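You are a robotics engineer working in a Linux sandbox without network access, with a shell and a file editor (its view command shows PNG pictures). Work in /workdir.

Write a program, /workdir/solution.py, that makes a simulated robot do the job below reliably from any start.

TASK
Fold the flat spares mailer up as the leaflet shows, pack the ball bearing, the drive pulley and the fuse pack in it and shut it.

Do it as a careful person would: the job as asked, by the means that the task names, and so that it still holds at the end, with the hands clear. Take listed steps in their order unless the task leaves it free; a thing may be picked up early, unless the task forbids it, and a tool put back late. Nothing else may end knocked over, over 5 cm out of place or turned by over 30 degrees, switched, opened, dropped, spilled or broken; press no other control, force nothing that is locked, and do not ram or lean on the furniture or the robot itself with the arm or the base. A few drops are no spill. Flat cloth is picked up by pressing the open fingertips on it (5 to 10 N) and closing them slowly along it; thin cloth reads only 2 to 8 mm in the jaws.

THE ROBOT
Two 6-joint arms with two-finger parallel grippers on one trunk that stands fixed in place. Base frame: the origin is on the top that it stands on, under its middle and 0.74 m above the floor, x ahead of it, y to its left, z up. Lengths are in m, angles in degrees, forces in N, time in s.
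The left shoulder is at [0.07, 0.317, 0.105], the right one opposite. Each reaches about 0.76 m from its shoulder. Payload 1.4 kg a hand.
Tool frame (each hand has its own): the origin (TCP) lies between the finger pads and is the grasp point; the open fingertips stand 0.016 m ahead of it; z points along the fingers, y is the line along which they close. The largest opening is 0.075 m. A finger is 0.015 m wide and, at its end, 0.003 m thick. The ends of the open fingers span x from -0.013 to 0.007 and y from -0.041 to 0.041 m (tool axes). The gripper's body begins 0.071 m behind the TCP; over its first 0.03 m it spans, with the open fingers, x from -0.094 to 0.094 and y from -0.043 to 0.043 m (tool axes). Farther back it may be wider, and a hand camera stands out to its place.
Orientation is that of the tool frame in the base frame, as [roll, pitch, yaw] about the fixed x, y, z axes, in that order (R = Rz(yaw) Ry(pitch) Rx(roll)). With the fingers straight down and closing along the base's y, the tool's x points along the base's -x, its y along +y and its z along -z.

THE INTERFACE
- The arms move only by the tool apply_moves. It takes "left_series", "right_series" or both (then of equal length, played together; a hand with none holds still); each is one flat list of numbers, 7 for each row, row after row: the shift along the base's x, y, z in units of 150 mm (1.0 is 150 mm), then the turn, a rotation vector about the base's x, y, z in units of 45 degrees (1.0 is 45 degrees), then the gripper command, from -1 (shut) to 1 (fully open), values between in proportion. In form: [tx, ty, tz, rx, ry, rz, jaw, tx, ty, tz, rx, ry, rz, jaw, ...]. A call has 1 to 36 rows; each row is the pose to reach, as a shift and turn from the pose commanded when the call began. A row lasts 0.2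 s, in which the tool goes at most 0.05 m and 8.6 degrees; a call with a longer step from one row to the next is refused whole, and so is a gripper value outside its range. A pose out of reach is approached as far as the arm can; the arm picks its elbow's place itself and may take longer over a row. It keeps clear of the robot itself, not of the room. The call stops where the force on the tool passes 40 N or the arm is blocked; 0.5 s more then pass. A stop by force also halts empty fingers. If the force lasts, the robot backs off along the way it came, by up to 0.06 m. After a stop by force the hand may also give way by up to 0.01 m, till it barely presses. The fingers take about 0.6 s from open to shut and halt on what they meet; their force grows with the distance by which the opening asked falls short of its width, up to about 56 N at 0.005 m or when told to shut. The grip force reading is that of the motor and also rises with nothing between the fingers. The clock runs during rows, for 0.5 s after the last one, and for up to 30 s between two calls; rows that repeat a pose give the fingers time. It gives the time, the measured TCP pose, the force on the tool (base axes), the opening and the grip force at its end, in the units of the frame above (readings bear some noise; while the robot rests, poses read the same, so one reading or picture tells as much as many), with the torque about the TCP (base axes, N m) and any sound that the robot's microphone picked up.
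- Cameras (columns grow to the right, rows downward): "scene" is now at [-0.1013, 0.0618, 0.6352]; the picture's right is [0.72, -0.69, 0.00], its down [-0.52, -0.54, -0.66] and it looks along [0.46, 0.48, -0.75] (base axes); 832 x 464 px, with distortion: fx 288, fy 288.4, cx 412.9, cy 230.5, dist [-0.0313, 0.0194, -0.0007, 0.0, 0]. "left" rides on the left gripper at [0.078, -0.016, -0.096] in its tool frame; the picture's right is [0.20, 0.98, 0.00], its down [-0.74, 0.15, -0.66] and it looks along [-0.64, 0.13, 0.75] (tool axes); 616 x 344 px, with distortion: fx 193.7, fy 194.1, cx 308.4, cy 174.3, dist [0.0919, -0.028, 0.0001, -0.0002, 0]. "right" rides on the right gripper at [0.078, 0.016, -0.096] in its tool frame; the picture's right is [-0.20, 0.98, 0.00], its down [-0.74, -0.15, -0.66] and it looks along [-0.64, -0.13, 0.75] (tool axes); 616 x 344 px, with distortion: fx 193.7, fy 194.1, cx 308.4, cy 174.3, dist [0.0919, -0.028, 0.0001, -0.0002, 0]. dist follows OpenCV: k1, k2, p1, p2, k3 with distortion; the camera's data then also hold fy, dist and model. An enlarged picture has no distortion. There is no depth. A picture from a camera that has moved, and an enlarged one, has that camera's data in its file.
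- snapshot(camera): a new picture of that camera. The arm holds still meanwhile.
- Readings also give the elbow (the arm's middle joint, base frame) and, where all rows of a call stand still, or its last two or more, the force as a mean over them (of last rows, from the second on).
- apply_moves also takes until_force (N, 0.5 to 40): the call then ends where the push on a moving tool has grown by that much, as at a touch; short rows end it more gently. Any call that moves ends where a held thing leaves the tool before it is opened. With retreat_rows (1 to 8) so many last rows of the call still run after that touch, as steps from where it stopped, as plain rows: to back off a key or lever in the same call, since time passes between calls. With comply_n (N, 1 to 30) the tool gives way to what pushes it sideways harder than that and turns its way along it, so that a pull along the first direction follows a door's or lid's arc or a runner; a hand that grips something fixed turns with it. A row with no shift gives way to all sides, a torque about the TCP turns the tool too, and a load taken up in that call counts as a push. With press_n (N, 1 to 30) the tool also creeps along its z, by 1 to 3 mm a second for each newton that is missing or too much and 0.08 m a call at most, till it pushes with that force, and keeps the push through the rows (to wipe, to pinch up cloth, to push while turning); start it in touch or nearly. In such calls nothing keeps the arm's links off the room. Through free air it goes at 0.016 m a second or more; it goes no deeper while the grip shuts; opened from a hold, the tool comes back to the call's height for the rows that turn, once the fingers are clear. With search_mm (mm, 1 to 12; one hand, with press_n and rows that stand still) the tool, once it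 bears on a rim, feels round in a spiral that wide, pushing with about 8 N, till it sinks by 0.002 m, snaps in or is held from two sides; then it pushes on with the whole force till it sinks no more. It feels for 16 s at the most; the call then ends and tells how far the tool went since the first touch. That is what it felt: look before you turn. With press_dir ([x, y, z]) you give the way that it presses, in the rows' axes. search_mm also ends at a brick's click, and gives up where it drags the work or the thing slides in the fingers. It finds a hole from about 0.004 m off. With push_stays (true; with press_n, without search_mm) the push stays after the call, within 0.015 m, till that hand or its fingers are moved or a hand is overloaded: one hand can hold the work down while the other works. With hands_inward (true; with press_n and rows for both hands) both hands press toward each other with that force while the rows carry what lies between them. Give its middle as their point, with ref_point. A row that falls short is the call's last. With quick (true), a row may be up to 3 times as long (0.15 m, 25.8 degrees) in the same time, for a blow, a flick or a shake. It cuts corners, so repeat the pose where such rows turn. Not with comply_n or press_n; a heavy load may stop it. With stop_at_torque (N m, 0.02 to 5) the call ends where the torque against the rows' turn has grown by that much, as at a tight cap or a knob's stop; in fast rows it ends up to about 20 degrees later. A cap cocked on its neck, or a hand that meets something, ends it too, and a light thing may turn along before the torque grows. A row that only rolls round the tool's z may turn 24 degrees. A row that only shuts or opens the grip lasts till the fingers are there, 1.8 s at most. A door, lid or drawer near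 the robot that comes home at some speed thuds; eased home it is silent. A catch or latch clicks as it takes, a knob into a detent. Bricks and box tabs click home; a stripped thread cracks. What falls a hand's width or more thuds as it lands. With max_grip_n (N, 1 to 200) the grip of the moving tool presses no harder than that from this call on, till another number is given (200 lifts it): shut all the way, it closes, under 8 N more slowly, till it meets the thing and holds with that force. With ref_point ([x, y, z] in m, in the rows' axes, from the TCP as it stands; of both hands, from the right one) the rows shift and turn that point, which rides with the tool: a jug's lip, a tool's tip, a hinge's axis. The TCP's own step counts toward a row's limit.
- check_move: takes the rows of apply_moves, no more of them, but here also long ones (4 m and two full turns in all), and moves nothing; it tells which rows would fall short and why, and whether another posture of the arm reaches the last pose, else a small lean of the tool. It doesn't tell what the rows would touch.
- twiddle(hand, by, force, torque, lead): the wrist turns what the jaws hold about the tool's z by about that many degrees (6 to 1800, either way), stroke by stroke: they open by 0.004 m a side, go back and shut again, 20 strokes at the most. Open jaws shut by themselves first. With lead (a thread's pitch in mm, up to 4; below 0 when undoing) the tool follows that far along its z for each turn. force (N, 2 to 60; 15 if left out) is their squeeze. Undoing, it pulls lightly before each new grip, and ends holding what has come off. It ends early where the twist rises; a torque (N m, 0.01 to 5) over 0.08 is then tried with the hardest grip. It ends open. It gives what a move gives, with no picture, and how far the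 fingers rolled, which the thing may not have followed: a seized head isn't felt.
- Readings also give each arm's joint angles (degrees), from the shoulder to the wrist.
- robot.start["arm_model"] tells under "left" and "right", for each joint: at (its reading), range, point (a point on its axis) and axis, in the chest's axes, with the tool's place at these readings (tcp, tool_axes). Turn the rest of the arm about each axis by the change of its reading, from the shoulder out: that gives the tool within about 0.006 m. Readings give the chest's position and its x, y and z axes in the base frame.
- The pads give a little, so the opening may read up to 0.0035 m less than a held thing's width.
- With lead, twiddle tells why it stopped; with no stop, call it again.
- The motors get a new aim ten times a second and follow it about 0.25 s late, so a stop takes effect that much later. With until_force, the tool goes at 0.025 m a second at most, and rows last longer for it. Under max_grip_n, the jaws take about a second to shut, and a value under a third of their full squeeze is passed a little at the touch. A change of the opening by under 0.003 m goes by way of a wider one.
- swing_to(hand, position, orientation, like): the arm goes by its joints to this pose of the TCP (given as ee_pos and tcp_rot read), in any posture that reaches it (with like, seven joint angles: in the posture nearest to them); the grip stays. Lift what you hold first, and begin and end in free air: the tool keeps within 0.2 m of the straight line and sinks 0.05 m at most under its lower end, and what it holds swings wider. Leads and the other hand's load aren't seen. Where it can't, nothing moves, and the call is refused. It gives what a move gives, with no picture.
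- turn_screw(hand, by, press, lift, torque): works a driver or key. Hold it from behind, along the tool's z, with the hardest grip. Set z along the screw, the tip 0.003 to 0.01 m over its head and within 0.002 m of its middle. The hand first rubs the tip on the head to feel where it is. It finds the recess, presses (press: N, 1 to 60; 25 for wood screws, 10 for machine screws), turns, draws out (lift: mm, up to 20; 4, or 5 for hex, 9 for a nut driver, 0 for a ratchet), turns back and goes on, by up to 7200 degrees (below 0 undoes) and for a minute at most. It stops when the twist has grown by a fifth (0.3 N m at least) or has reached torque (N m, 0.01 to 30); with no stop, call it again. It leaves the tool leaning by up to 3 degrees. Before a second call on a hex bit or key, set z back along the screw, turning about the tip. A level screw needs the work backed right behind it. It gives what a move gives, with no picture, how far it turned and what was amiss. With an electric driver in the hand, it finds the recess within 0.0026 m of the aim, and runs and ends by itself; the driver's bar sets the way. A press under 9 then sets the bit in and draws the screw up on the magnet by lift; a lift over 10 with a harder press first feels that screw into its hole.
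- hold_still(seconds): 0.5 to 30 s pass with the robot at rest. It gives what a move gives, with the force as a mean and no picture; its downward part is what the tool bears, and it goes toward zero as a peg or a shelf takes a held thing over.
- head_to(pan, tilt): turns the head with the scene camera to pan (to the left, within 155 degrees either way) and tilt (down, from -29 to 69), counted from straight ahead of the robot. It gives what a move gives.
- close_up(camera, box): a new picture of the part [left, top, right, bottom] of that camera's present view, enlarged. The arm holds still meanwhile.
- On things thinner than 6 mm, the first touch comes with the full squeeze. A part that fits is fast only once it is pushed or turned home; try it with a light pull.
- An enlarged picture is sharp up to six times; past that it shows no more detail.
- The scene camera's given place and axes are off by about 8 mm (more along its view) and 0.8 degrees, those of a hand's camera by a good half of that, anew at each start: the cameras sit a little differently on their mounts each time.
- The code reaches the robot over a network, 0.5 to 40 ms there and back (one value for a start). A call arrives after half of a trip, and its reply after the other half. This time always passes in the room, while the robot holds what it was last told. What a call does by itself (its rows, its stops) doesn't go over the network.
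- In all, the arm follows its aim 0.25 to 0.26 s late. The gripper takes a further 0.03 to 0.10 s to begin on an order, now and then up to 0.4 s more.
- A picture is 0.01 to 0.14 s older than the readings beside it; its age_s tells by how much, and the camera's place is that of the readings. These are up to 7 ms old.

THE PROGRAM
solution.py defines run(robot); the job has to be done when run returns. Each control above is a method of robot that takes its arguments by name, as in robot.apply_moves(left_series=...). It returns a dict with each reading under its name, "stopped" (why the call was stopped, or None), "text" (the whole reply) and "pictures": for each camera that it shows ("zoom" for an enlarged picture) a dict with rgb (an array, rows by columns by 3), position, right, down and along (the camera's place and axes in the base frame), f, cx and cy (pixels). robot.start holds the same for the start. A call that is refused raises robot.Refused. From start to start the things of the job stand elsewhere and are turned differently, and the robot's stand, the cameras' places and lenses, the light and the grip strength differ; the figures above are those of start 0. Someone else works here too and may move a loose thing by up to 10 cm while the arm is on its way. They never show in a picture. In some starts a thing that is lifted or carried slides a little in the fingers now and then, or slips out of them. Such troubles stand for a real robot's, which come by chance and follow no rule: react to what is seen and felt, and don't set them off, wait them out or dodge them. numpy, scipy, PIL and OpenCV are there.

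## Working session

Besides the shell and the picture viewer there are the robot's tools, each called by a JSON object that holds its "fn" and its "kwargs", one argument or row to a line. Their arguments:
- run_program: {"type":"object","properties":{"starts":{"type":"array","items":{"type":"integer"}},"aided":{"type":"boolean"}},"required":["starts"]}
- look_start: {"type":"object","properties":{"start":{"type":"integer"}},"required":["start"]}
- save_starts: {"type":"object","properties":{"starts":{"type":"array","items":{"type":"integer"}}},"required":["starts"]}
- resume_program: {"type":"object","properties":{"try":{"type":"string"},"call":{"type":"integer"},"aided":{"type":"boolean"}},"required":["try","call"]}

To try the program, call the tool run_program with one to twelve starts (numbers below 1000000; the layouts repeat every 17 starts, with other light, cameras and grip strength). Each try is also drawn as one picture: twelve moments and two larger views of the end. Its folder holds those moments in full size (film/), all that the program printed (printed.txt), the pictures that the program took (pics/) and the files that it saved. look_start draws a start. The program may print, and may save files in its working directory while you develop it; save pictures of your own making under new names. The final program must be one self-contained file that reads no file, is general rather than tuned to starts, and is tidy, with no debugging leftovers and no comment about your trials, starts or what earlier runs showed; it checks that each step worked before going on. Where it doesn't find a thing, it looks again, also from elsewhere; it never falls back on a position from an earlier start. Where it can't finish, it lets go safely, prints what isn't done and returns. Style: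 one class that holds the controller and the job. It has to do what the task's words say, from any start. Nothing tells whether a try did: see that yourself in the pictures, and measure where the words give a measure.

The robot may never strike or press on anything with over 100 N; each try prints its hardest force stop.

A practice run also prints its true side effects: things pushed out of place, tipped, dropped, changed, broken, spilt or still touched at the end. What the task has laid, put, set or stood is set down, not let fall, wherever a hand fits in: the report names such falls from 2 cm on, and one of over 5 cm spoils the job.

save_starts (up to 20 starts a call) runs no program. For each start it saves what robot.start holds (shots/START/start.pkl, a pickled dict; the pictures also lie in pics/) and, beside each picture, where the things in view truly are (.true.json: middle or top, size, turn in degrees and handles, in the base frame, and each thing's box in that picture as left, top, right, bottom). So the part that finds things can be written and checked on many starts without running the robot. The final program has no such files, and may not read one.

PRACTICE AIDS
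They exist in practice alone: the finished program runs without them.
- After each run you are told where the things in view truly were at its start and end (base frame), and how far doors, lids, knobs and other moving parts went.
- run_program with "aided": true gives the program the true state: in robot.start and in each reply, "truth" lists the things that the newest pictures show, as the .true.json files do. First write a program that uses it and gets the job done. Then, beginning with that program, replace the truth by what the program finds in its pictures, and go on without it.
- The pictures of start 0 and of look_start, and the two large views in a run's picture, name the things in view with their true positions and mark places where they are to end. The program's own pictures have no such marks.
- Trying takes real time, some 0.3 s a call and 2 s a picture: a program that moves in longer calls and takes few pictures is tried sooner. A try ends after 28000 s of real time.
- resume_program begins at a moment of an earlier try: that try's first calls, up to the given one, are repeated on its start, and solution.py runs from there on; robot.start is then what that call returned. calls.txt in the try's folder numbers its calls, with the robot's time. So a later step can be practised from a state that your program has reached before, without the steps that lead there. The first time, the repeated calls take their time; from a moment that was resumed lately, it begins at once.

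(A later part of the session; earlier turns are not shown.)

```bash
cd /workdir && cat src/b_ctrl.py
```

```text
class MailerJob:
    """The robot's controller and the job."""

    def __init__(self, robot):
        self.robot = robot
        self.reading = robot.start
        self.errors = {hand: np.zeros(len(ERROR_SPREAD)) for hand in HANDS}
        self.sightings = {hand: [] for hand in HANDS}
        self.fingertips = {hand: [] for hand in HANDS}
        self.lag = {hand: JOINT_LAG.copy() for hand in HANDS}
        self.trim = {hand: np.zeros((2, 6)) for hand in HANDS}
        self.jaw = {hand: OPEN for hand in HANDS}
        self.point = {hand: np.zeros(3) for hand in HANDS}
        self.command, self.aim, self.way, self.force, self.mount = {}, {}, {}, {}, {}
        self.adopt_reading()
        self.head_error = np.zeros(6)
        self.overview = None
        self.carrying = None
        self.clicks, self.top_bent = 0, False
        self.place = self.tight_side = None
        self.parts = {}
        self.grips_tried = []
        self.bare = self.inland = self.clear = None
        self.angles = dict.fromkeys(CREASES, 0.0)

    # ------------------------------------------------------------ arms

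    def call(self, control, **arguments):
        reply = getattr(self.robot, control)(**arguments)
        if 'left_ee_pos' in reply:
            self.reading = reply
        self.clicks += sum(line.count('click') for line in reply['text'].splitlines() if 'heard' in line)
        return reply

    def read_pose(self, hand):
        """Fingertip pose as the motors tell it."""
        axes = Rotation.from_euler('xyz', self.reading[hand + '_tcp_rot'], degrees=True).as_matrix()
        return frame(1e3 * vec(*self.reading[hand + '_ee_pos']) + axes @ TCP_TO_TIP, axes)

    def joints(self, hand):
        return inverse(hand, self.read_pose(hand))

    def opening(self, hand):
        return 1e3 * self.reading[hand + '_opening']

    def play(self, hand):
        return np.tanh(5 * (self.command[hand] - self.joints(hand)))

    def adopt_reading(self):
        """Takes the arms' present posture as their command, as the robot does at a stop."""
        for hand in HANDS:
            self.command[hand] = self.aim[hand] = self.joints(hand)
            self.way[hand], self.force[hand] = np.zeros(6), np.zeros(3)
        self.adrift = set(HANDS)

    def tip(self, hand):
        """Where the hand's working point is."""
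        q = self.joints(hand) - LINK_FLEX * self.bend(hand)
        return apply(arm_pose(hand, q, self.errors[hand], self.play(hand)), self.point[hand])

    def bend(self, hand):
        return deflection(hand, self.aim[hand], self.force[hand], self.point[hand])

    def target(self, hand):
        """Pose that the hand's working point is meant to have."""
        return arm_pose(hand, self.aim[hand], self.errors[hand]) @ frame(self.point[hand])

    def solve(self, hand, position, axes, point=(0, 0, 0)):
        """Joint readings at which a point of the tool truly has this pose."""
        errors = self.errors[hand]
        q = inverse(hand, np.linalg.inv(base_shift(hand, errors)) @ frame(position - axes @ point, axes))
        return q - errors[:6] - sag(hand, q - errors[:6])

    def room(self, hand, legs):
        """How near to a joint's end these legs take the arm."""
        return min(joint_margin(self.solve(hand, leg['to'], leg['axes'], leg.get('point', (0, 0, 0)))) for leg in legs)

    def leg(self, hand, to=None, axes=None, jaw=None, force=None, point=None, speed=60, swing=False, rows=1):
        """One leg of a path: the rows it needs, and its joints, jaw and force at a share of the way.

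        `point` is the tool point that goes to `to` and pushes with `force`; it stays in use afterwards.
        A swing goes by the joints, without dipping, and eases in and out; other legs are straight.
        """
        if point is not None:
            self.point[hand] = vec(*point)
        start, q0, jaw0, force0 = self.target(hand), self.aim[hand], self.jaw[hand], self.force[hand]
        to = start[:3, 3] if to is None else to
        axes = start[:3, :3] if axes is None else axes
        jaw = jaw0 if jaw is None else jaw
        force = force0 if force is None else vec(*force)
        shift, turn = to - start[:3, 3], rotvec(axes @ start[:3, :3].T)
        q1 = self.solve(hand, to, axes, self.point[hand])
        if joint_margin(q1) < min(-5, joint_margin(q0)) or q1[2] < 10:
            raise Failed(f'the {hand} hand cannot reach {np.round(to)}')
        need = [rows, abs(jaw - jaw0) / 25, norm((force - force0) * (1, 1, 0.4)) / 2.5]
        if swing:
            need += [1 + norm(shift) / 30, 1 + norm(turn) / 5.3, 1 + abs(q1 - q0).max() / 6]
        else:
            need += [norm(shift) / (0.2 * speed), norm(turn) / 6]

        def at(share):
            if swing:
                eased = share ** 2 * (3 - 2 * share)
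                pose = arm_pose(hand, q0 + (q1 - q0) * eased, self.errors[hand]) @ frame(self.point[hand])
                dip = max(0, start[2, 3] + eased * shift[2] - pose[2, 3])
                for rise in np.linspace(dip, 0, 9):
                    q = self.solve(hand, pose[:3, 3] + (0, 0, rise), pose[:3, :3], self.point[hand])
                    if joint_margin(q) > 0:
                        break
            else:
                q = self.solve(hand, start[:3, 3] + share * shift, rot(*share * turn) @ start[:3, :3],
                               self.point[hand])
            return q, jaw0 + share * (jaw - jaw0), force0 + share * (force - force0)

        return int(np.ceil(max(need))), at

    def lead(self, hand):
        """Joint command that brings the soft, rubbing joints to their aim with the wanted push."""
        way, (below, above) = self.way[hand], self.lag[hand] + self.trim[hand]
        friction = (above + below) / 2 + way * ((above - below) / 2 + JOINT_PLAY)
        return self.aim[hand] + friction + (1 + LINK_FLEX) * self.bend(hand)

    def move(self, **paths):
        """Moves the hands along their paths (a leg, or a list of legs), leg by leg together."""
        paths = {hand: [path] if isinstance(path, dict) else path for hand, path in paths.items()}
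        rows = {hand: [] for hand in paths}
        before = [dict(state) for state in (self.aim, self.jaw, self.force, self.way)]
        for legs in zip_longest(*paths.values(), fillvalue={}):
            try:
                plans = {hand: self.leg(hand, **leg) for hand, leg in zip(paths, legs)}
            except Failed:
                self.aim, self.jaw, self.force, self.way = before
                raise
            count = max(need for need, _ in plans.values())
            for hand, (_, at) in plans.items():
                for i in range(count):
                    q, self.jaw[hand], self.force[hand] = at((i + 1) / count)
                    self.way[hand] = (self.way[hand] + (q - self.aim[hand]) / 0.12).clip(-1, 1)
                    self.trim[hand] *= np.exp(-abs(q - self.aim[hand]).max() / 12)
                    self.aim[hand] = q
                    rows[hand].append((self.lead(hand), self.jaw[hand]))
        self.send(rows)

    def go(self, hand, *path, **leg):
        self.move(**{hand: list(path) or leg})

    def ease(self, hand, *path):
        """Goes leg by leg, letting the soft joints and the card catch up after each."""
        for leg in path:
            self.go(hand, leg)

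    def series(self, hand, rows):
        """Rows of joint commands and jaw openings, as the robot takes them."""
        origin, numbers = tcp_pose(hand, self.command[hand]), []
        for q, jaw in rows:
            pose = tcp_pose(hand, q)
            numbers += [*(pose - origin)[:3, 3] / 150, *rotvec(pose[:3, :3] @ origin[:3, :3].T) / 45,
                        np.clip(2 * jaw / OPEN - 1, -1, 1)]
        return [float(number) for number in numbers]

    def passable(self, hand, legs, jaw, margin=14):
        """Whether the arm can swing through these poses and keep a margin to the mast and to the arms' feet."""
        foot = min(ARM_BASE.values(), key=lambda base: norm(base - legs[-1]['to']))
        for body in [foot, MAST[0]] if margin else [foot]:
            stops = [self.command[hand]]
            stops += [self.solve(hand, leg['to'] + margin * unit((body - leg['to']) * (1, 1, 0)), leg['axes'],
                                 leg.get('point', (0, 0, 0))) for leg in legs]
            rows = [(q, jaw) for a, b in zip(stops, stops[1:]) for q in np.linspace(a, b, 36 // len(legs))[1:]]
            if 'fall short' in self.call('check_move', **{hand + '_series': self.series(hand, rows)})['text']:
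                return False
        return True

    def berth(self, hand, start, end):
        """How far from what stands on the bench the hand keeps on its swing between two poses."""
        stops = [self.solve(hand, leg['to'], leg['axes']) for leg in (start, end)]
        return on_map(self.clear, np.vstack([apply(arm_pose(hand, q, self.errors[hand]), HAND_BULK)
                                             for q in np.linspace(*stops, 7)[1:]]))

    def send(self, rows):
        """Plays rows of joint commands and jaw openings, splitting those that are too long."""
        fine, last = [], {hand: self.command[hand] for hand in rows}
        for row in zip(*rows.values()):
            steps = [between(tcp_pose(hand, last[hand]), tcp_pose(hand, q)) for hand, (q, _) in zip(rows, row)]
            parts = 1 + int(max(max(norm(step[:3]) / 48, norm(step[3:]) / 8.3) for step in steps))
            fine += [{hand: (last[hand] + (q - last[hand]) * (i + 1) / parts, jaw)
                      for hand, (q, jaw) in zip(rows, row)} for i in range(parts)]
            last = {hand: q for hand, (q, _) in zip(rows, row)}
        while fine:
            batch = fine[:36]
            reply = self.call('apply_moves', **{hand + '_series': self.series(hand, [row[hand] for row in batch])
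                                                for hand in batch[0]})
            self.command.update({hand: q for hand, (q, _) in batch[-1].items()})
            gave_way = re.search(r'row (\d+).*held thing left', reply['stopped'] or '')
            if gave_way and not self.carrying:
                return self.take_up(fine[int(gave_way[1]) - 1:])
            if reply['stopped'] or 'out of reach' in reply['text']:
                self.adopt_reading()
                raise Failed(reply['stopped'] or 'a hand fell short of its path')
            fine = fine[36:]

    def take_up(self, left_over):
        """Card that yields between the fingers ends a call too; this plays the rest of its rows."""
        rows = {}
        for hand in HANDS:
            standing, opening = (self.command[hand], self.jaw[hand]), self.opening(hand)
            # A small change of the opening would go by way of a wide one, and let the card spring out.
            rows[hand] = [(q, opening if jaw and abs(jaw - opening) < 3.2 else jaw)
                          for q, jaw in (row.get(hand, standing) for row in left_over)]
        self.command, self.adrift = {hand: self.joints(hand) for hand in HANDS}, set(HANDS)
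        self.send(rows)

    def settle(self, *hands, within=0.8):
        """Trims hands in free air onto their aim, learning how far each joint lags."""
        for _ in range(3):
            rows = {}
            for hand in hands:
                q = self.joints(hand)
                miss = self.aim[hand] + JOINT_PLAY * self.way[hand] - q
                for joint in np.nonzero(abs(self.way[hand]) == 1)[0]:
                    side = int(self.way[hand][joint] > 0)
                    self.lag[hand][side, joint] += 0.15 * np.clip(miss[joint], -0.5, 0.5)
                    self.trim[hand][side, joint] += 0.85 * np.clip(miss[joint], -0.5, 0.5)
                if norm(self.tip(hand) - self.target(hand)[:3, 3]) > within:
                    self.way[hand] = np.where(abs(miss) > 0.1, np.sign(miss), self.way[hand])
                    rows[hand] = [(self.lead(hand), self.jaw[hand])] * 2
            if not rows:
                return
            self.send(rows)

    def lift(self, hand, height):
        """Legs that end a hand's push and raise it to this height at least."""
        x, y, z = self.target(hand)[:3, 3]
        return [dict(force=(0, 0, 0)), dict(to=vec(x, y, max(z, height)), speed=120)]

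    def home(self, hand):
        return dict(to=REST_SPOT[hand], axes=pointing(), swing=True)

    def swing_round(self, hand, **leg):
        """Swings to a pose, by way of the resting spot if the robot itself or anything else is in the direct way."""
        pose, home = self.target(hand), self.home(hand)
        direct = self.berth(hand, dict(to=pose[:3, 3], axes=pose[:3, :3]), leg) >= min(10, self.berth(hand, home, leg))
        self.go(hand, *[] if direct and self.passable(hand, [leg], self.opening(hand)) else [home], dict(leg, swing=True))

    def resting(self, hand):
        return norm(self.target(hand)[:3, 3] - REST_SPOT[hand]) < 1

    def rest(self, *hands):
        """Frees and lifts the hands and takes them out of the head camera's way."""
        for hand in sorted(hands or HANDS, key=lambda hand: -self.target(hand)[2, 3]):
            if self.opening(hand) > self.jaw[hand] + 4:
                self.go(hand, jaw=min(OPEN, self.opening(hand) + 20), rows=3)
            if not self.resting(hand):
                self.go(hand, *self.lift(hand, 70), dict(self.home(hand), point=(0, 0, 0)))
            if hand in self.adrift:
                self.anchor(hand)

    def let_go(self):
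        """Puts back what is carried, ends all pushes and grips, and takes the hands away as far as it can."""
        spare = suppress(Failed, self.robot.Refused)
        if self.carrying:
            hand, way_back = self.carrying
            with spare:
                if 25 < self.opening(hand) < 60:
                    self.go(hand, *self.lift(hand, 80), *way_back)
            self.carrying = None
        for hand in HANDS:
            with spare:
                self.go(hand, dict(force=(0, 0, 0)), dict(jaw=OPEN if self.opening(hand) > 1 else 0, rows=5))
        for hand in HANDS:
            pose = self.target(hand)
            back = dict(to=apply(pose, (0, 0, -55)), axes=pose[:3, :3], point=self.point[hand])
            if not self.resting(hand) and self.room(hand, [back]) > 0:
                with spare:
                    self.go(hand, back)
        for hand in 2 * sorted(HANDS, key=lambda hand: -self.target(hand)[2, 3]):
            with spare:
                self.rest(hand)

    def anchor(self, hand):
        """Rows count from the robot's own command; an absolute move makes that known again."""
        tcp = forward(hand, self.command[hand]) @ frame(-TCP_TO_TIP)
        self.call('swing_to', hand=hand, position=(tcp[:3, 3] / 1e3).tolist(),
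                  orientation=Rotation.from_matrix(tcp[:3, :3]).as_euler('xyz', degrees=True).tolist())
        self.adrift.discard(hand)

    # ------------------------------------------------------------ cameras

    def look(self, camera, box=None):
        """A new picture, with the camera's pose as well as it is known."""
        if box is None:
            picture = self.call('snapshot', camera=camera)['pictures'][camera]
        else:
            picture = self.call('close_up', camera=camera, box=[int(edge) for edge in box])['pictures']['zoom']
        axes = Rotation.from_matrix(np.array([picture[key] for key in ('right', 'down', 'along')]).T)
        told = frame(1e3 * vec(*picture['position']), axes.as_matrix())
        if camera == 'scene':
            pose = told @ nudge(self.head_error)
        else:
            self.mount[camera] = np.linalg.inv(self.read_pose(camera)) @ told
            pose = self.camera_pose(camera, self.joints(camera), self.play(camera), self.errors[camera])
        return dict(rgb=np.asarray(picture['rgb'], np.float32), told=told, pose=pose,
                    focal=vec(picture['f'], picture.get('fy', picture['f'])),
                    centre=vec(picture['cx'], picture['cy']), dist=picture.get('dist', (0, 0)))

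    def camera_pose(self, hand, q, play, errors):
        return arm_pose(hand, q, errors, play) @ self.mount[hand] @ nudge(errors[12:18])

    def turn_head(self, pan, tilt):
        self.call('head_to', pan=pan, tilt=tilt)
        self.overview = self.look('scene')

    def look_at(self, points):
        """An enlarged picture of these points from the head."""
        pixels = project(self.overview, points)
        size = vec(*self.overview['rgb'].shape[1::-1])
        half = size / 2 * np.clip(((np.ptp(pixels, axis=0) + 24) / size).max(), 1 / 6, 0.99)
        middle = np.clip((pixels.min(0) + pixels.max(0)) / 2, half, size - 1 - half)
        return self.look('scene', [*(middle - half), *(middle + half)])

    def locate_blank(self):
        """Finds the flat blank from the head, and the head camera's error with it."""
        self.overview = self.look('scene')
        rough = search_blank(self.overview)
        view = self.look_at(apply(flat_frame(rough), OUTLINE))
        x, _, matches = fit_outline(
            view, lambda x: np.linalg.inv(flat_frame(rough + x[6:])) @ view['told'] @ nudge(x),
            vec(6, 6, 10, 0.6, 0.6, 0.6, 30, 30, 6), (24, 16, 10, 6, 4, 3))
        if matches < 100:
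            return False
        self.head_error, self.place = x[:6], rough + x[6:]
        self.overview['pose'] = self.overview['told'] @ nudge(self.head_error)
        return True

    def sight_fingers(self, hand):
        """Finds the open fingertips in the hand's camera: they are what stays dark while the hand shifts."""
        spot, views = self.target(hand)[:3, 3], []
        for shift in ((14, 0, 10), (0, 14 * SIDE[hand], 10), (0, 0, 0)):
            self.go(hand, to=spot + shift, jaw=OPEN, rows=4)
            views.append(self.look(hand))
        view = dict(views[0], rgb=np.max([view['rgb'] for view in views], 0))
        tips = find_fingertips(view, self.mount[hand], self.opening(hand))
        self.note('tips', hand, [p - project(view, c, self.mount[hand]) for c, p in tips])  # DEV

        def misfit(error):
            mount = self.mount[hand] @ nudge(error)
            return np.append([project(view, corner, mount) - pixel for corner, pixel in tips], error / ERROR_SPREAD[12:])

        if len(tips) == 2: self.note('tipcost', least_squares(misfit, np.zeros(6)).cost)  # DEV
        if len(tips) == 2 and least_squares(misfit, np.zeros(6)).cost < 14:
            self.fingertips[hand] = [(dict(view, rgb=None), *tip) for tip in tips]

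    def sight_blank(self, hand, limit=np.inf):
        """Measures the hand camera's pose on the flat blank and, if that is plausible, refits the arm's errors."""
        if not self.fingertips[hand]:
            self.sight_fingers(hand)
        view = self.look(hand)
        guess, spread = np.linalg.inv(flat_frame(self.place)) @ view['pose'], vec(20, 20, 20, 6, 6, 6)
        fits = [fit_outline(view, lambda x: guess @ nudge(x), spread, reaches)
                for reaches in ((36, 24, 16, 10, 6, 4, 3), (10, 6, 4, 3))]
        self.note('sight', hand, *[a for fit in fits for a in fit[::2]])  # DEV
        fits = [fit for fit in fits if fit[2] >= 80 and norm(fit[0] / spread) < 1.8]
        if not fits:
            return False
        x, covariance, _ = max(fits, key=lambda fit: fit[2])
        weight = np.linalg.cholesky(np.linalg.inv(covariance + np.diag(vec(0.7, 0.7, 0.7, 0.2, 0.2, 0.2) ** 2))).T
        self.sightings[hand].append((self.joints(hand), self.play(hand), view['pose'] @ nudge(x), weight))
        self.fit_arm(hand, limit)
        return True

    def fit_arm(self, hand, limit):
        """Fits the arm's errors to the sightings that agree within `limit` standard errors. Gives their number."""
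        def misses(errors):
            return np.array([weight @ between(seen, self.camera_pose(hand, q, play, errors))
                             for q, play, seen, weight in sightings])

        def misfit(errors):
            mount = self.mount[hand] @ nudge(errors[12:])
            tips = [1.5 * (project(view, corner, mount) - pixel) for view, corner, pixel in self.fingertips[hand]]
            return np.concatenate([*misses(errors), *tips, errors / ERROR_SPREAD])

        sightings = list(self.sightings[hand])
        while True:
            self.errors[hand] = least_squares(misfit, 0 * ERROR_SPREAD, loss='soft_l1', f_scale=2,
                                              x_scale=ERROR_SPREAD, max_nfev=25).x
            if len(sightings) < 2 or norm(misses(self.errors[hand])).max() < limit:
                return len(sightings)
            del sightings[norm(misses(self.errors[hand])).argmax()]
```

```bash
cd /workdir && cat src/f_job.py && cat dev/x.py && cat dev/hook.py dev/mk.py
```

```text
    # ------------------------------------------------------------ the job

    def observe(self, *options):
        """Finds the mailer anew. Each option bounds some creases; the one best borne out gives their angles."""
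        options = options or ({},)
        extremes = [{**self.angles, **{name: bounds[end] for name, bounds in ranges.items()}}
                    for ranges in options for end in (0, 1)]
        points = np.vstack([apply(flat_frame(self.place) @ folding(name, angles), EDGES[name][0])
                            for name in PANELS for angles in extremes])
        for slide, margin in ((32, vec(12, 0, 0)), (112, vec(100, 100, 0))):
            view = self.look_at(np.vstack([points - margin, points + margin]))
            fits = [(*fit_mailer(view, self.place, self.angles, ranges, slide), ranges) for ranges in options]
            [self.compare(*fit) for fit in fits]  # DEV
            evidence, borne, place, angles, ranges = max(fits, key=lambda fit: fit[0])
            if borne > 0.88 and evidence > 70:
                break
        if borne < 0.7 or evidence < 20:
            raise Failed('the mailer is not to be made out')
        self.place = place
        self.angles.update({name: angles[name] for name in ranges})
        return ranges

    def slide_tray(self, hands, goal):
        """Pinches a standing side and slides the mailer to a place by it."""
        def grip(hand, depth):
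            return self.side_grip(hand, 88, -10, depth)

        hand = max(hands, key=lambda hand: self.room(hand, [grip(hand, -25)]))
        self.go(hand, dict(grip(hand, -25), jaw=36, point=(0, 0, 0), swing=True), grip(hand, 20), dict(jaw=0, rows=5))
        self.place = goal
        self.go(hand, dict(grip(hand, 20), speed=40), dict(rows=2), dict(jaw=25, rows=3), grip(hand, -25))

    def recentre(self, step):
        """Brings the mailer to its spot for a step, unless it lies near enough."""
        goal, standing = self.spot(step), [hand for hand in HANDS if self.angles[hand + ' side'] > 60]
        for _ in range(2):
            if norm((goal - self.place) / ((8, 10, 3) if self.tight_side else (16, 28, 8))) < 1:
                return
            self.say('recentre', goal - self.place)  # DEV
            if not standing:
                return self.drag_blank()
            self.attempt(self.slide_tray, standing, goal)
            self.observe()

    def attempt(self, step, *arguments):
        """Runs a step and takes the hands away. Tells whether it ran through."""
        try:
            step(*arguments)
            self.rest()
            return True
        except (Failed, self.robot.Refused) as trouble:
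            print(f'A step was cut short: {trouble}')
            self.say('TROUBLE', step.__name__, str(trouble)[:160])  # DEV
            self.let_go()
            return False

    def insist(self, spot, step, least, *options):
        """Repeats a step till it has bent the creases and the picture shows them folded as far as `least` asks."""
        def folded():
            return all(self.angles[name] >= angle for name, angle in least.items())

        if folded(): return  # DEV
        bent = False
        for tries in range(4):
            if tries: self.again(list(least))  # DEV
            self.recentre(spot)
            self.attempt(step)
            bent = bent or folded()
            self.observe(*options)
            if bent and folded():
                return
        raise Failed(f'the {" or the ".join(least)} does not stay folded')

    def clear_spot(self):
        """Sees what room there is for the work, and parks the parts that lie there or on the blank's way."""
        in_the_way = MAP_GRID[(self.clear < 0) & (self.inland > 50) & (norm(MAP_GRID - WORK_SPOT[:2] - (100, 0)) < 210)]
        if len(in_the_way) > 350:
            self.tight_side = 'left' if in_the_way[:, 1].mean() > 0 else 'right'
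        goal = self.spot('blank')
        first, last = (apply(flat_frame(place), BLANK_MIDDLE) for place in (self.place, goal))
        turn = wrap(goal[2] - self.place[2])
        poses = [frame(first + min(1, share) * (last - first), rot(z=self.place[2] + max(0, share - 1) * turn))
                 for share in np.linspace(0, 2, 41)]
        from_work = distance_from(footprint(*[apply(pose, OUTLINE - BLANK_MIDDLE) for pose in poses],
                                            *[apply(flat_frame(self.spot(step)), OUTLINE) for step in TIGHT_SPOTS],
                                            apply(flat_frame(goal), ELBOW_ROOM)))
        self.say('spot', goal, len(in_the_way));self.drawmap('map.png', from_work == 0)  # DEV
        for name in sorted(self.parts, key=lambda name: norm((self.parts[name] - goal)[:2]), reverse=True):
            for _ in range(4):
                if name not in self.parts:
                    self.seek_part(name)
                if (on_map(from_work, self.parts[name]) > 34
                        or self.attempt(lambda: self.park(name, *self.pick_up(name), from_work))):
                    break

    def lay_out(self):
        self.clear_spot()
        self.say('cleared')  # DEV
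        self.drag_blank()
        self.say('dragged')  # DEV
        self.calibrate()
        self.drag_blank()
        if self.T: self.tie()  # DEV

    def fold_sides(self):
        def pry():
            for force in (14.5, 15.5, 16.5):
                pried = self.attempt(self.pry_side, hand, force)
                self.observe({hand + ' side': (0, 15 if pried else 95)})
                if pried or self.angles[hand + ' side'] > 20:
                    return

        def step():
            if hand in tried and self.angles[hand + ' side'] < 20:
                pry()
            tried.add(hand)
            self.raise_side(hand)

        tried = set()
        for hand in HANDS:
            pry()
        for hand in HANDS:
            self.insist('blank', step, {hand + ' side': 80},
                        {hand + ' side': (0, 95), hand + ' front ear': (-50, 5), hand + ' back ear': (-50, 5)})

    def fold_ears(self):
        for hand in HANDS[::-1]:
            for end in ('back', 'front'):
                name = f'{hand} {end} ear'
                self.insist(name, lambda: self.fold_ear(hand, end), {name: 87}, {**STANDING_SIDES, name: (-50, 110)})

    def fold_front(self):
        def lift():
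            self.slip_under(first, 64, -144, 165, 52, 90)
            self.raise_front(first)

        first = self.tight_side or 'right'
        self.WATCH = ('front', 'top', 'inner', 'right front ear', 'right side')  # DEV
        self.insist('front', lift, dict(front=28, inner=40), dict(STANDING_SIDES, front=(40, 46), inner=(50, 60)),
                    dict(STANDING_SIDES, front=(0, 70), inner=(0, 75)))
        self.clicks = 0
        for tries in range(4):
            if tries: self.again('latch')  # DEV
            self.recentre('front')
            for leaning in [hand for hand in HANDS if self.angles[hand + ' side'] < 80]:
                self.say('straighten', leaning)  # DEV
                self.attempt(self.straighten_side, leaning)
                self.observe(STANDING_SIDES)
            self.attempt(self.roll_front, OTHER[first] if tries % 2 and not self.tight_side else first)
            self.observe(dict(front=(88, 90), top=(84, 86), inner=(94, 96)),
                         dict(STANDING_SIDES, front=(30, 60), top=(0, 35), inner=(40, 80)))
            if self.angles['front'] < 82:
                self.clicks = 0
            elif self.clicks > 1:
                break
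        if self.angles['front'] < 82:
            raise Failed("the front wall's tabs do not take")
        self.angles.update(front=89.5, top=84, inner=95.5,
                           **{f'{hand} {name}': 89.5 for hand in HANDS for name in ('side', 'front ear')})
        self.attempt(self.press_front)
        self.observe()

    def fold_back(self):
        def step():
            self.slip_under(hand, 55, 270, -15, 56, 75)
            self.raise_back(hand)

        hand = OTHER.get(self.tight_side, 'right')
        self.WATCH = ('back', 'lid', 'flap')  # DEV
        self.insist('back', step, dict(back=25, flap=55), dict(back=(0, 60), flap=(0, 90)))

    def fold_wings(self):
        def begin():
            self.insist('wings up', lambda: self.fold_wing(wing, wing), {name: 58}, {'back': (20, 55), name: (0, 85)})

        def finish():
            if self.angles[name] < 50:
                begin()
                self.recentre('wings over')
            self.fold_wing(OTHER[wing], wing)

        wings = {wing: wing + ' wing' for wing in HANDS}
        for wing, name in wings.items():
            begin()
        for wing, name in wings.items():
            self.angles[name] = min(self.angles[name], 72)
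            self.insist('wings over', finish, {name: 80}, {'back': (20, 55), name: (40, 100)})

    def packed(self, name, slack):
        """Whether the head sees a part near its place in the tray, clear of where the wings and the flap go."""
        view = self.look_at(apply(flat_frame(self.place), circle(120, 20)))
        if not self.see_part(name, view, self.place, CARD, within=7):
            return False
        x, y, _ = self.in_box(self.parts[name] * (1, 1, 0))
        return abs(x) < 60 and -31 < y < 44 and norm(vec(x, y) - PARTS[name]['slot'][:2]) < slack

    def pack(self):
        for name in PARTS:
            for tries in range(7):
                if name not in self.parts:
                    self.seek_part(name)
                self.recentre('tray')
                self.attempt(self.put_in, name)
                self.observe()
                if self.packed(name, 20 if tries < 3 else np.inf):
                    break
            else:
                raise Failed(f'the {name} would not go into the mailer')

    def lid_is_down(self):
        down = dict(back=(85, 89), lid=(82, 95), flap=(85, 92))
        sprung = [dict(back=(34, 56), lid=(lid, lid + 12), flap=(74, 76)) for lid in range(0, 60, 12)]
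        return self.observe(down, *sprung) is down

    def shut(self):
        self.WATCH = ('back', 'lid', 'flap', 'left side', 'right side')  # DEV
        hand, down = OTHER.get(self.tight_side, 'right'), False
        for tries in range(4):
            if tries: self.again('shut')  # DEV
            if not down:
                self.recentre('tray')
                self.attempt(self.shut_lid, hand)
                if not self.lid_is_down():
                    continue
            pressed = self.attempt(self.press_lid, hand)
            down = self.lid_is_down()
            if pressed and down:
                return
        raise Failed('the lid does not stay shut')

    def work(self):
        """Does the stages in their order. If one can't be done, lets go and tells what is left."""
        stages = {'finding the things': self.survey, 'laying out the blank': self.lay_out,
                  'the sides': self.fold_sides, 'the ears': self.fold_ears, 'the front wall': self.fold_front,
                  'the back wall and the flap': self.fold_back, 'the wings': self.fold_wings,
                  'packing the parts': self.pack, 'shutting the lid': self.shut}
        for done, stage in enumerate(stages.values()):
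            if done < self.FROM: continue  # DEV
            try:
                stage()
                self.say('OK', done, stage.__name__)  # DEV
            except (Failed, self.robot.Refused) as trouble:
                self.say('FAILED', str(trouble)[:150])  # DEV
                self.let_go()
                print(f'Stopped: {trouble}. Not done: {", ".join(list(stages)[done:])}.')
                return
        print('The mailer is folded, packed and shut.')


def main(s):
    s.survey()
    for name in PARTS:
        print(name,s.parts[name],s.T[name]['centre'])
        s.attempt(s.draw_out,name);s.seek_part(name)
        print(' ->',s.parts[name],s.T[name]['centre'],s.T[name]['tilt'])


import pickle,json,base64,zlib,time,traceback
np.set_printoptions(precision=1,suppress=True,linewidth=200)
W=dict;ONCE=True;L,R_='left','right'
class Dev(MailerJob):
    def __init__(s,robot):
        s.n=0;s.T={};super().__init__(robot)
        if STATE:
            d=pickle.loads(zlib.decompress(base64.b64decode(STATE)));d.pop('spot',0);s.__dict__.update(d)
            if s.overview: s.overview['rgb']=np.zeros((464,832,3),np.float32)
        s.tr(robot.start)
    def tr(s,r):
        for t in r.get('truth') or []: s.T[t['name'].replace('flat spares mailer ','')]=t
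        N=[t['name'][19:] for t in r.get('truth') or []]
        if 'lid' in N and 'back wall' not in N and 'back wall' in s.T:
            t=s.T['lid'];d=vec(*t['centre'])-t['pivot'];s.T['back wall']['now']=float(np.degrees(np.arctan2(d[2],d@np.cross((0,0,1),t['axis'])))%360-t['now'])
    def call(s,c,**k):
        r=super().call(c,**k);s.n+=1;s.tr(r)
        if c=='apply_moves':
            for l in r['text'].split('\n'):
                if not l.startswith(('clock','left_','right_','chest','head','left joints','right joints','stops so far')): s.out(f'  >>{s.n} '+l[:200])
        with open('log.jsonl','a') as f: f.write(json.dumps({'n':s.n,'c':c,'r':{k:v for k,v in r.items() if k not in('pictures','text','truth')},'T':s.T,**{k:{h:list(v) for h,v in getattr(s,k).items()} for k in('aim','command','way','force')}})+'\n')
        return r
    def out(s,l):
        if not QUIET: print(l)
        with open('say.txt','a') as f: f.write(l+'\n')
    def note(s,*a):
        with open('say.txt','a') as f: f.write(f'  ({s.n}) '+' '.join(' '.join(f'{x:.1f}' if isinstance(x,float) else str(x) for x in a).split())+'\n')
    def look(s,camera,box=None):
        v=super().look(camera,box)
        cv2.imwrite(f'v{s.n:03d}.png',v['rgb'][...,::-1].astype(np.uint8))
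        pickle.dump({**v,'rgb':None,'camera':camera,'state':s.state()},open(f'v{s.n:03d}.pkl','wb'));return v
    def state(s):
        d={k:v for k,v in s.__dict__.items() if k!='robot'};d['reading']={k:v for k,v in s.reading.items() if k not in('pictures','text','truth','arm_model')}
        if s.overview: d['overview']={**s.overview,'rgb':None}
        return d
    NAMES={'front':'front wall','top':'wall top','inner':'inner wall','back':'back wall','flap':'lid flap','left wing':'left lid wing','right wing':'right lid wing'}
    def tang(s): return {k:s.T[s.NAMES.get(k,k)]['now'] for k in CREASES}
    def traw(s):
        a=s.tang();P=np.array([apply(folding(k,a),(c[1],c[2],1.6)) for k,c in CREASES.items()]);Q=1e3*np.array([s.T[s.NAMES.get(k,k)]['pivot'] for k in CREASES])
        i=[0,1,2,3,4,5,6,7];m=s.T['flat spares mailer']
        return least_squares(lambda x:(apply(flat_frame(x),P[i])-Q[i])[:,:2].ravel(),[m['centre'][0]*1e3,m['centre'][1]*1e3,m['yaw']],loss='cauchy').x
    def tie(s): s.link=flat_frame(s.place)@np.linalg.inv(flat_frame(s.traw()))
    def tplace(s):
        f=s.link@flat_frame(s.traw());return vec(f[0,3],f[1,3],heading(f[:,0]))
    def true(s): s.place=s.tplace();s.angles=s.tang()
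    FROM=0;PANEL='base'
    def ease(s,h,*path):
        if not s.T: return super().ease(h,*path)
        o='';name=s.PANEL
        for l in path:
            try: s.go(h,l)
            except Failed: s.say(o);raise
            p=s.box(s.tip(h));F=rot(z=-s.place[2])@s.reading[h+"_force"];a=s.tang();q=apply(np.linalg.inv(flat_frame(s.tplace())@folding(name,a)),s.tip(h))
            o+=f'{q[0]:.0f},{q[1]:.1f},{q[2]:.1f} F{F[0]:.0f},{F[1]:.0f},{F[2]:.0f} '+'/'.join(f'{a[k]:.0f}' for k in (s.WATCH or [name]))+' ;'+str(s.n)+' '
        s.say(o)
    WATCH=()
    def again(s,w):
        s.say('AGAIN',w);print('again',s.n,w)
        if ONCE: raise Failed('once')
    def compare(s,ev,borne,place,angles,ranges):
        sh=lambda k:''.join(w[0] for w in k.split()) if ' ' in k else k
        if not s.T: return s.out(f'  obs {place} {ev:.0f} {borne:.2f} '+' '.join(f'{sh(k)}{angles[k]:.0f}' for k in ranges))
        t=s.tang();s.out(' '.join((f'  obs{s.n} {place} err{place-s.tplace()} {ev:.0f} {borne:.2f} '+' '.join(f'{sh(k)}={t[k]:.0f}{angles[k]-t[k]:+.0f}' for k in ranges)).split()))
    def observe(s,*r): o=super().observe(*r);s.keep();return o
    def where(s):
        s.out('  parts '+' '.join(f"{k[0]}{apply(np.linalg.inv(flat_frame(s.traw())),1e3*vec(*s.T[k]['centre']))}t{s.T[k]['tilt']}" for k in PARTS if k in s.T))
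    def drawmap(s,name='map.png',extra=None):
        im=plan_view(s.overview,MAP_GRID,0)*.7;im[s.bare]+=(0,50,0);im[s.clear<0]+=(120,0,0);im[abs(s.inland-4)<3]=255
        if extra is not None: im[extra]+=(0,0,90)
        im=im.clip(0,255).astype(np.uint8)
        for p in s.parts.values(): cv2.circle(im,tuple(map(int,to_map(p))),7,(255,255,0),1)
        cv2.imwrite(name,im.transpose(1,0,2)[::-1,::-1,::-1])
    def keep(s):
        with open('states.pkl','ab') as f: pickle.dump(s.state(),f)
    def track(s,h,miss,extra):
        I=lambda v:','.join(f'{x:.0f}' for x in rot(z=-s.place[2])@v)
        o=f'{s.n}: e{I(miss)} F{I(s.force[h])} '+('/'.join(f'{s.tang()[k]:.0f}' for k in s.WATCH) if s.T else '')
        s.out(o) if s.WATCH else s.note(o)
    def box(s,p): return apply(np.linalg.inv(flat_frame(s.place)),p)
    def pic(s,m=150,y0=-150,y1=150,z=60): return s.look_at([s.at(x,y,zz) for x in(-m,m) for y in(y0,y1) for zz in(0,z)])
    def say(s,*a,h=()):
        o=f'[{s.n}] '+' '.join(f'{x:.1f}' if isinstance(x,float) else str(x) for x in a)
        for k in ([h] if isinstance(h,str) else h if s.place is not None else ()): o+=f' {k[0]}:{s.box(s.tip(k))} F{np.round(rot(z=-s.place[2])@s.reading[k+"_force"]).astype(int)} o{s.opening(k):.0f}'
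        m=s.T.get('flat spares mailer')
        if m: o+=f' | {m["centre"][0]*1e3:.0f},{m["centre"][1]*1e3:.0f},{m["centre"][2]*1e3:.0f},{m["yaw"]:.0f},{m["tilt"]} '+' '.join(''.join(w[0] for w in k.split())+f'={t["now"]:.0f}' for k,t in sorted(s.T.items()) if 'now' in t and abs(t['now']-getattr(s,'was',{}).get(k,0))>0.7)
        s.was={k:(t['now'] if abs(t['now']-getattr(s,'was',{}).get(k,0))>0.7 else getattr(s,'was',{}).get(k,0)) for k,t in s.T.items() if 'now' in t}
        s.out(' '.join(o.split()).replace('[ ','[').replace(' ]',']'))
        with open('states.pkl','ab') as f: pickle.dump(s.state(),f)
def run(robot):
    s=Dev(robot)
    try: main(s)
    except Failed as e: s.say('FAILED',str(e)[:150],h=HANDS if s.place is not None else ());print('FAILED',s.n,str(e)[:100])
    s.say('end t=',s.reading['clock'])
import sys,glob,pickle,zlib,base64,os
# mk.py exp.py [run call]
s=''.join(open(f).read() for f in sorted(glob.glob('/workdir/src/[a-y]_*.py')));st=None
if len(sys.argv)>2:
    f=open(glob.glob(f'/workdir/runs/{sys.argv[2]}*')[0]+'/states.pkl','rb')
    while f.peek(1):
        d=pickle.load(f)
        if d['n']==int(sys.argv[3]): st=base64.b64encode(zlib.compress(pickle.dumps(d))).decode()
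    assert st
open('/workdir/solution.py','w').write(s+open('/workdir/dev/hook.py').read()+open(sys.argv[1]).read()+f'\nFIRST={int(os.environ.get("FROM",0))}\nQUIET={bool(os.environ.get("Q"))}\nSTATE={st!r}\n')
```

```bash
cd /workdir && cat src/a_head.py
```

```text
"""Folds the spares mailer, packs the three parts and shuts it.

Lengths are in mm, angles in degrees, forces in N. The box frame has its origin
on the bench under the middle of the base panel, x to the mailer's right and
y toward the lid. A hand's pose is that of the point between its fingertips.
"""
import re
from contextlib import suppress
from itertools import zip_longest

import cv2
import numpy as np
from scipy.ndimage import find_objects, gaussian_filter, map_coordinates, maximum_filter
from scipy.optimize import least_squares
from scipy.spatial import ConvexHull
from scipy.spatial.transform import Rotation


def vec(*values):
    return np.array(values, float)


HANDS = ('left', 'right')
SIDE = {'left': -1, 'right': 1}
OTHER = {'left': 'right', 'right': 'left'}
ARM_BASE = {'left': vec(60, 300, 105), 'right': vec(60, -300, 105)}
REST_SPOT = {hand: base + (185, 0, 0) for hand, base in ARM_BASE.items()}
JOINT_MIN = vec(-148, -88, 2, -88, -88, -118)
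JOINT_MAX = vec(148, 118, 175, 88, 88, 118)
JOINT_STIFFNESS = vec(80, 80, 80, 10, 10, 10) * 1e3      # N mm / rad
# How far a joint lags behind its command, going down and going up.
JOINT_LAG = np.array([(-0.42, -0.92, -1.06, -0.83, -0.8, -0.83), (0.36, 0.83, 0.74, 0.63, 0.85, 0.65)])
JOINT_PLAY = vec(0.21, 0.03, 0.02, 0.07, 0.12, 0.05)
LINK_FLEX = 0.08                                        # give beyond the motors, as a share of theirs
FLANGE_TO_TOOL = np.array([[0, 0, 1.], [0, 1, 0], [-1, 0, 0]])
WRIST_TO_TIP = vec(182.3, 0, -44)
LINKS = [(2, (20, 0, 0)), (1, (0, 0, 264)), (1, (245, 0, 60)), (1, (74, 0, 0)), (2, (0, 0, 0)), (0, WRIST_TO_TIP)]
HAND_WEIGHT, HAND_CENTRE = vec(0, 0, -10), vec(-44, 0, -110)
TCP_TO_TIP = vec(0, 0, 16)
OPEN = 75.0
GRIP_POINT = vec(-3, 0, 0)
# Spread of an arm's errors: joint zeros, base shift and tilt, camera shift and tilt.
ERROR_SPREAD = vec(2, 2, 2, 4, 3, 3, 12, 12, 12, 1, 1, 1, 4, 4, 4, .5, .5, .5)

CARD = 3.2
HALF_OUTLINE = [(33, -168.4), (34.6, -171.2), (66, -171.2), (67.6, -168.4), (86.2, -168.4),
                (86.2, -124.7), (128, -124.7), (138.1, -105.5), (138.1, -66), (139.7, -66),
                (139.7, 66), (138.1, 66), (138.1, 100.3), (128, 119.6), (95.3, 119.6),
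                (94.5, 123.9), (103, 129.3), (112, 140.5), (127.2, 166.3), (127.2, 222.3),
                (87.8, 237.7), (87.5, 245.2), (82.4, 245.2), (70.5, 285)]
OUTLINE = np.array([(x, y, CARD) for x, y in HALF_OUTLINE]
                   + [(-x, y, CARD) for x, y in HALF_OUTLINE[::-1]])
CUTOUTS = [np.array([(side * x, y, CARD) for x, y in ((x0, y0), (x0, y1), (x1, y1), (x1, y0))][::side])
           for x0, x1, y0, y1 in ((32, 69, -65.2, -60.9), (93.2, 95.3, -117, -69), (91.6, 95.3, 69, 117))
           for side in (1, -1)]
# Each panel's parent, a point on its crease in the flat blank, and the heading from crease to panel.
CREASES = {'front': ('base', 0, -69.1, -90), 'top': ('front', 0, -117.2, -90), 'inner': ('top', 0, -123.9, -90),
           'back': ('base', 0, 69.1, 90), 'lid': ('back', 0, 117.2, 90), 'flap': ('lid', 0, 245.2, 90),
           'left side': ('base', -91.5, 0, 180), 'right side': ('base', 91.5, 0, 0),
           'left wing': ('lid', -87, 180, 180), 'right wing': ('lid', 87, 180, 0),
           'left front ear': ('left side', -117, -65.7, -90), 'right front ear': ('right side', 117, -65.7, -90),
           'left back ear': ('left side', -117, 65.7, 90), 'right back ear': ('right side', 117, 65.7, 90)}
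# Panel outlines, anticlockwise: the right halves of those in the middle, and those on the right.
MIDDLE_PANELS = {'base': [(91.5, -69.1), (91.5, 69.1)], 'front': [(93.2, -117.2), (93.2, -69.1)],
                 'top': [(89.1, -123.9), (89.1, -117.2)], 'inner': [*HALF_OUTLINE[:5], (86.2, -123.9)],
                 'back': [(91.6, 69.1), (91.6, 117.2)], 'lid': [(87.5, 117.2), (87.5, 245.2)],
                 'flap': [(82.4, 245.2), (70.5, 285)]}
RIGHT_PANELS = {'side': [(91.5, -66), (139.7, -66), (139.7, 66), (91.5, 66)],
                'wing': [(87.5, 122.8), *HALF_OUTLINE[15:21]],
                'front ear': [(95.3, -124.7), (128, -124.7), (138.1, -105.5), (138.1, -66), (95.3, -66)],
                'back ear': [(95.3, 66), (138.1, 66), (138.1, 100.3), (128, 119.6), (95.3, 119.6)]}
PANELS = {**{name: half + [(-x, y) for x, y in half[::-1]] for name, half in MIDDLE_PANELS.items()},
          **{f'{hand} {name}': [(side * x, y) for x, y in corners[::side]]
             for name, corners in RIGHT_PANELS.items() for hand, side in SIDE.items()}}
STANDING_SIDES = {hand + ' side': (55, 95) for hand in HANDS}
BLANK_MIDDLE = vec(0, 57, 0)
WORK_SPOT = vec(280, 15, -90)       # x, y, yaw: both hands reach it and the head sees into the box
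# Where something stands at the far right of that spot, each step has its own to get past it.
TIGHT_SPOTS = {'blank': (247, 114, -91), 'right back ear': (222, 95, -80), 'right front ear': (260, 80, -81),
               'left back ear': (240, 70, -81), 'left front ear': (240, 70, -81), 'front': (255, 88, -74),
               'back': (222, 80, -78), 'wings up': (175, 20, -90), 'wings over': (190, 60, -82), 'tray': (220, 30, -82)}
HEAD_POSE = dict(pan=10.0, tilt=58.0)
# x, y, z in the box frame, then turn, lean and heading of the lean
CALIBRATION_POSES = [(120, 0, 70, 50, 15, 60), (100, -50, 70, -15, 10, 60), (120, -20, 80, 0, 35, 90),
                     (150, 50, 70, 25, 50, 90), (140, 60, 120, 60, 40, 80), (130, 110, 100, 90, 20, 45),
                     (120, 170, 90, 120, 25, 70), (120, 50, 50, 125, 15, 80)]


class Failed(Exception):
    """A step of the job could not be done."""


# ---------------------------------------------------------------- geometry

def norm(v):
    return np.linalg.norm(v, axis=-1)


def unit(v):
    return v / (norm(v)[..., None] + 1e-12)


def wrap(angle):
    return (angle + 180) % 360 - 180


def heading(v):
    return np.degrees(np.arctan2(v[1], v[0]))


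def rot(x=0.0, y=0.0, z=0.0):
    """Rotation matrix of a rotation vector."""
    return cv2.Rodrigues(np.radians(vec(x, y, z)))[0]


def rotvec(matrix):
    return np.degrees(Rotation.from_matrix(matrix[:3, :3]).as_rotvec())


def frame(origin=(0, 0, 0), axes=np.eye(3)):
    pose = np.eye(4)
    pose[:3, :3], pose[:3, 3] = axes, origin
    return pose


def nudge(six):
    return frame(six[:3], rot(*six[3:6]))


def flat_frame(place):
    return frame((place[0], place[1], 0), rot(z=place[2]))


def apply(pose, points):
    return np.asarray(points, float) @ pose[:3, :3].T + pose[:3, 3]


def between(a, b):
    """The nudge that takes pose a to pose b."""
    step = np.linalg.inv(a) @ b
    return np.append(step[:3, 3], rotvec(step))


def pointing(turn=0.0, lean=0.0, toward=0.0):
    """Tool axes: fingers down and turned about the vertical, then leant to point toward a heading."""
    return rot(z=toward) @ rot(y=-lean) @ rot(z=turn - toward) @ np.diag([-1.0, 1, -1])


def folding(panel, angles):
    """Takes a panel's points from the flat blank to where they are with the creases at these angles."""
    if panel == 'base':
        return np.eye(4)
    parent, x, y, outward = CREASES[panel]
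    pivot, axis = vec(x, y, CARD / 2), rot(z=outward) @ (0, -1, 0)
    return folding(parent, angles) @ frame(pivot, rot(*angles[panel] * axis)) @ frame(-pivot)


def along_polygon(corners, step):
    """Points spread along a closed polygon, with the polygon's direction at each."""
    points, directions = [], []
    for a, b in zip(corners, np.roll(corners, -1, 0)):
        count = int(norm(b - a) / step)
        points += [a + (b - a) * (i + 0.5) / count for i in range(count)]
        directions += [unit(b - a)] * count
    return np.array(points), np.array(directions)


def arm_chain(hand, q):
    """A point on each joint's axis, the axes, and the nominal fingertip pose at joint angles q."""
    point, axes, pivots, spindles = ARM_BASE[hand], np.eye(3), [], []
    for angle, (spindle, link) in zip(q - (0, 0, 90, 0, 0, 0), LINKS):
        pivots.append(point)
        spindles.append(axes[:, spindle])
        axes = axes @ rot(*angle * np.eye(3)[spindle])
        point = point + axes @ link
    return np.array(pivots), np.array(spindles), frame(point, axes @ FLANGE_TO_TOOL)


def forward(hand, q):
    return arm_chain(hand, q)[2]


def tcp_pose(hand, q):
    return forward(hand, q.clip(JOINT_MIN + 0.2, JOINT_MAX - 0.2)) @ frame(-TCP_TO_TIP)


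def inverse(hand, pose):
    """Nominal joint angles of a fingertip pose; out of reach, the elbow comes out below its range."""
    axes = pose[:3, :3] @ FLANGE_TO_TOOL.T
    wrist = pose[:3, 3] - axes @ WRIST_TO_TIP - ARM_BASE[hand]
    m = rot(z=-heading(wrist)) @ axes
    pitch = np.arctan2(-m[2, 0], m[0, 0])
    out, up = norm(wrist[:2]) - 20 - 74 * np.cos(pitch), wrist[2] + 74 * np.sin(pitch)
    a, b, d = 264, np.hypot(245, 60), np.hypot(out, up)
    shoulder = np.arctan2(out, up) - np.arccos(np.clip((a * a + d * d - b * b) / (2 * a * d), -1, 1))
    elbow = np.pi - np.arccos(np.clip((a * a + b * b - d * d) / (2 * a * b), -1, 1)) + np.arctan2(60, 245)
    if d > a + b - 3:
        elbow = 0.0
    return np.append(heading(wrist), np.degrees([
        shoulder, elbow, pitch - shoulder - elbow + np.pi / 2,
        np.arcsin(np.clip(m[1, 0], -1, 1)), np.arctan2(-m[1, 2], m[1, 1])]))


def joint_margin(q):
    return min((q - JOINT_MIN).min(), (JOINT_MAX - q).min())


def levers(hand, q, at):
    """How the tool point `at` moves for a radian of each joint."""
    pivots, spindles, pose = arm_chain(hand, q)
    return np.cross(spindles, apply(pose, at) - pivots)


def deflection(hand, q, force, at):
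    """How far the motors give under a force at the tool point `at`."""
    return np.degrees(levers(hand, q, at) @ force / JOINT_STIFFNESS)


def sag(hand, q):
    """How far the links bend, unseen by the motors, under the hand's weight."""
    return LINK_FLEX * deflection(hand, q, HAND_WEIGHT, HAND_CENTRE)


def base_shift(hand, errors):
    return frame(ARM_BASE[hand]) @ nudge(errors[6:12]) @ frame(-ARM_BASE[hand])


def arm_pose(hand, q, errors, play=0.0):
    """Fingertip pose of an arm with these errors; `play` tells which way each motor bears."""
    return base_shift(hand, errors) @ forward(hand, q + errors[:6] + sag(hand, q) - JOINT_PLAY * play)


# ---------------------------------------------------------------- pictures

def project(view, points, pose=None):
    """Pixels of points in a view; those behind the camera land far outside the picture."""
    local = apply(np.linalg.inv(view['pose'] if pose is None else pose), points)
    xy = local[..., :2] / np.maximum(local[..., 2:], 1e-3)
    r2 = np.minimum((xy ** 2).sum(-1, keepdims=True), 3.2)
    return view['centre'] + view['focal'] * xy * (1 + view['dist'][0] * r2 + view['dist'][1] * r2 ** 2)


def in_picture(view, pixels, border=4):
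    return ((pixels > border) & (pixels < vec(*view['rgb'].shape[1::-1]) - 1 - border)).all(-1)


def sample(image, pixels):
    return map_coordinates(image, [pixels[..., 1], pixels[..., 0]], order=1, mode='nearest')


def edge_normals(view, points, directions, pose=None):
    """Pixels of edge points and their normals, outward for an anticlockwise outline seen from above."""
    pixels = project(view, points, pose)
    tangents = unit(project(view, points + directions, pose) - pixels)
    return pixels, tangents[:, ::-1] * (-1, 1)


def steepest_drop(image, pixels, normals, reach):
    """Where the image falls most along each normal, and by how much."""
    offsets = np.arange(-reach - 2, reach + 2.01, 0.25)
    values = sample(image, pixels[:, None] + offsets[:, None] * normals[:, None])
    drops = values[:, :-8] - values[:, 8:]
    return pixels + offsets[4:-4][drops.argmax(1), None] * normals, drops.max(1)


def fit_outline(view, camera_in_box, spread, reaches):
    """Fits the flat blank's outline over the unknowns of camera_in_box(unknowns).

    Gives the unknowns, their covariance and the number of outline points that match.
    """
    points, directions = map(np.vstack, zip(*[along_polygon(cut, 4) for cut in [OUTLINE, *CUTOUTS]]))
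    brown = cv2.GaussianBlur(view['rgb'][..., 0] - view['rgb'][..., 2], (0, 0), 0.8)
    grey = view['rgb'].mean(-1)
    x = np.zeros(len(spread))
    for reach in reaches:
        pixels, normals = edge_normals(view, points, directions, camera_in_box(x))
        edges, drops = steepest_drop(brown, pixels, normals, reach)
        good = (drops > 12) & in_picture(view, pixels)
        good &= sample(grey, edges + 5 * normals) > 0.5 * sample(grey, edges - 4 * normals)
        spacing = norm(project(view, points + directions, camera_in_box(x)) - pixels)
        normals *= np.sqrt(spacing.clip(0, 1))[:, None]

        def misfit(x):
            gaps = (project(view, points[good], camera_in_box(x)) - edges[good]) * normals[good]
            return np.append(gaps.sum(1), 0.3 * x / spread)

        fit = least_squares(misfit, x, loss='cauchy', f_scale=reach / 6, x_scale=spread, max_nfev=15)
        x = fit.x
    covariance = np.linalg.inv(3 * fit.jac.T @ fit.jac + np.diag(spread ** -2.0))
    return x, covariance, int((abs(fit.fun[:-len(x)]) < 0.8).sum())


MAP_STEP = 4.0
MAP_GRID = np.stack(np.meshgrid(np.arange(-200, 760, MAP_STEP), np.arange(-860, 860, MAP_STEP)), -1)


def to_map(points):
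    return np.round((np.asarray(points)[..., :2] - MAP_GRID[0, 0]) / MAP_STEP).astype(np.int32)


def plan_view(view, grid, height):
    """The picture laid onto a level grid of points, black where it doesn't reach."""
    pixels = project(view, np.dstack([grid, np.full(grid.shape[:2], height)])).astype(np.float32)
    return cv2.remap(view['rgb'], pixels.clip(-9, 9999), None, cv2.INTER_LINEAR)


def search_blank(view):
    """Rough place of the flat blank: where its outline best parts brown from not brown."""
    plan = plan_view(view, MAP_GRID, CARD)
    seen = plan.sum(-1) > 0
    brown = np.log((plan[..., :2].min(-1) + 20) / (plan[..., 2] + 20))
    brown = np.where(seen, brown - np.percentile(brown[seen], 25), 0.1).clip(0, 0.35).astype(np.float32)
    best = (-np.inf, None)
    for yaw in range(-180, 180, 4):
        corners = ((OUTLINE - BLANK_MIDDLE) @ rot(z=yaw).T)[:, :2] / MAP_STEP + 70
        shape = cv2.fillPoly(np.zeros((141, 141), np.float32), [np.round(corners).astype(np.int32)], 1)
        score = cv2.filter2D(brown, -1, 1.03 * shape - cv2.GaussianBlur(shape, (0, 0), 3),
                             borderType=cv2.BORDER_REPLICATE)
        if score.max() > best[0]:
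            middle = MAP_GRID.reshape(-1, 2)[score.argmax()]
            best = (score.max(), vec(*(middle - (rot(z=yaw) @ BLANK_MIDDLE)[:2]), yaw))
    return best[1]


def find_fingertips(view, mount, opening):
    """Tool points and pixels of the two fingertips' corners in a hand camera's picture."""
    light = cv2.GaussianBlur(view['rgb'].max(-1), (0, 0), 0.7)
    found = []
    for side in (-1, 1):
        corner = vec(5, side * (opening / 2 + 1), 0)
        tip, root = project(view, [corner, corner + (-6, 6 * side, -42)], mount)
        way, length = unit(tip - root), norm(tip - root)
        across = way[::-1] * (-1, 1)
        u, v = np.meshgrid(np.linspace(-0.5, 0.5, 201) * length, np.linspace(0, 1.5, 301) * length)
        pixels = root + u[..., None] * across + v[..., None] * way
        patch = sample(light, pixels)
        dark, bright = np.percentile(patch[:60], 15), np.median(patch[200:])
        _, labels = cv2.connectedComponents((patch < (dark + bright) / 2).astype(np.uint8))
        if bright < 1.6 * dark or not labels[0].any():
            continue
        rows, columns = np.nonzero(labels == np.bincount(labels[0])[1:].argmax() + 1)
        end = rows > rows.max() - 8
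        if 100 < rows.max() < 295 and np.ptp(columns[end]) < 30:
            found.append((corner, pixels[rows.max(), int(round(columns[end].mean()))]))
    return found
```

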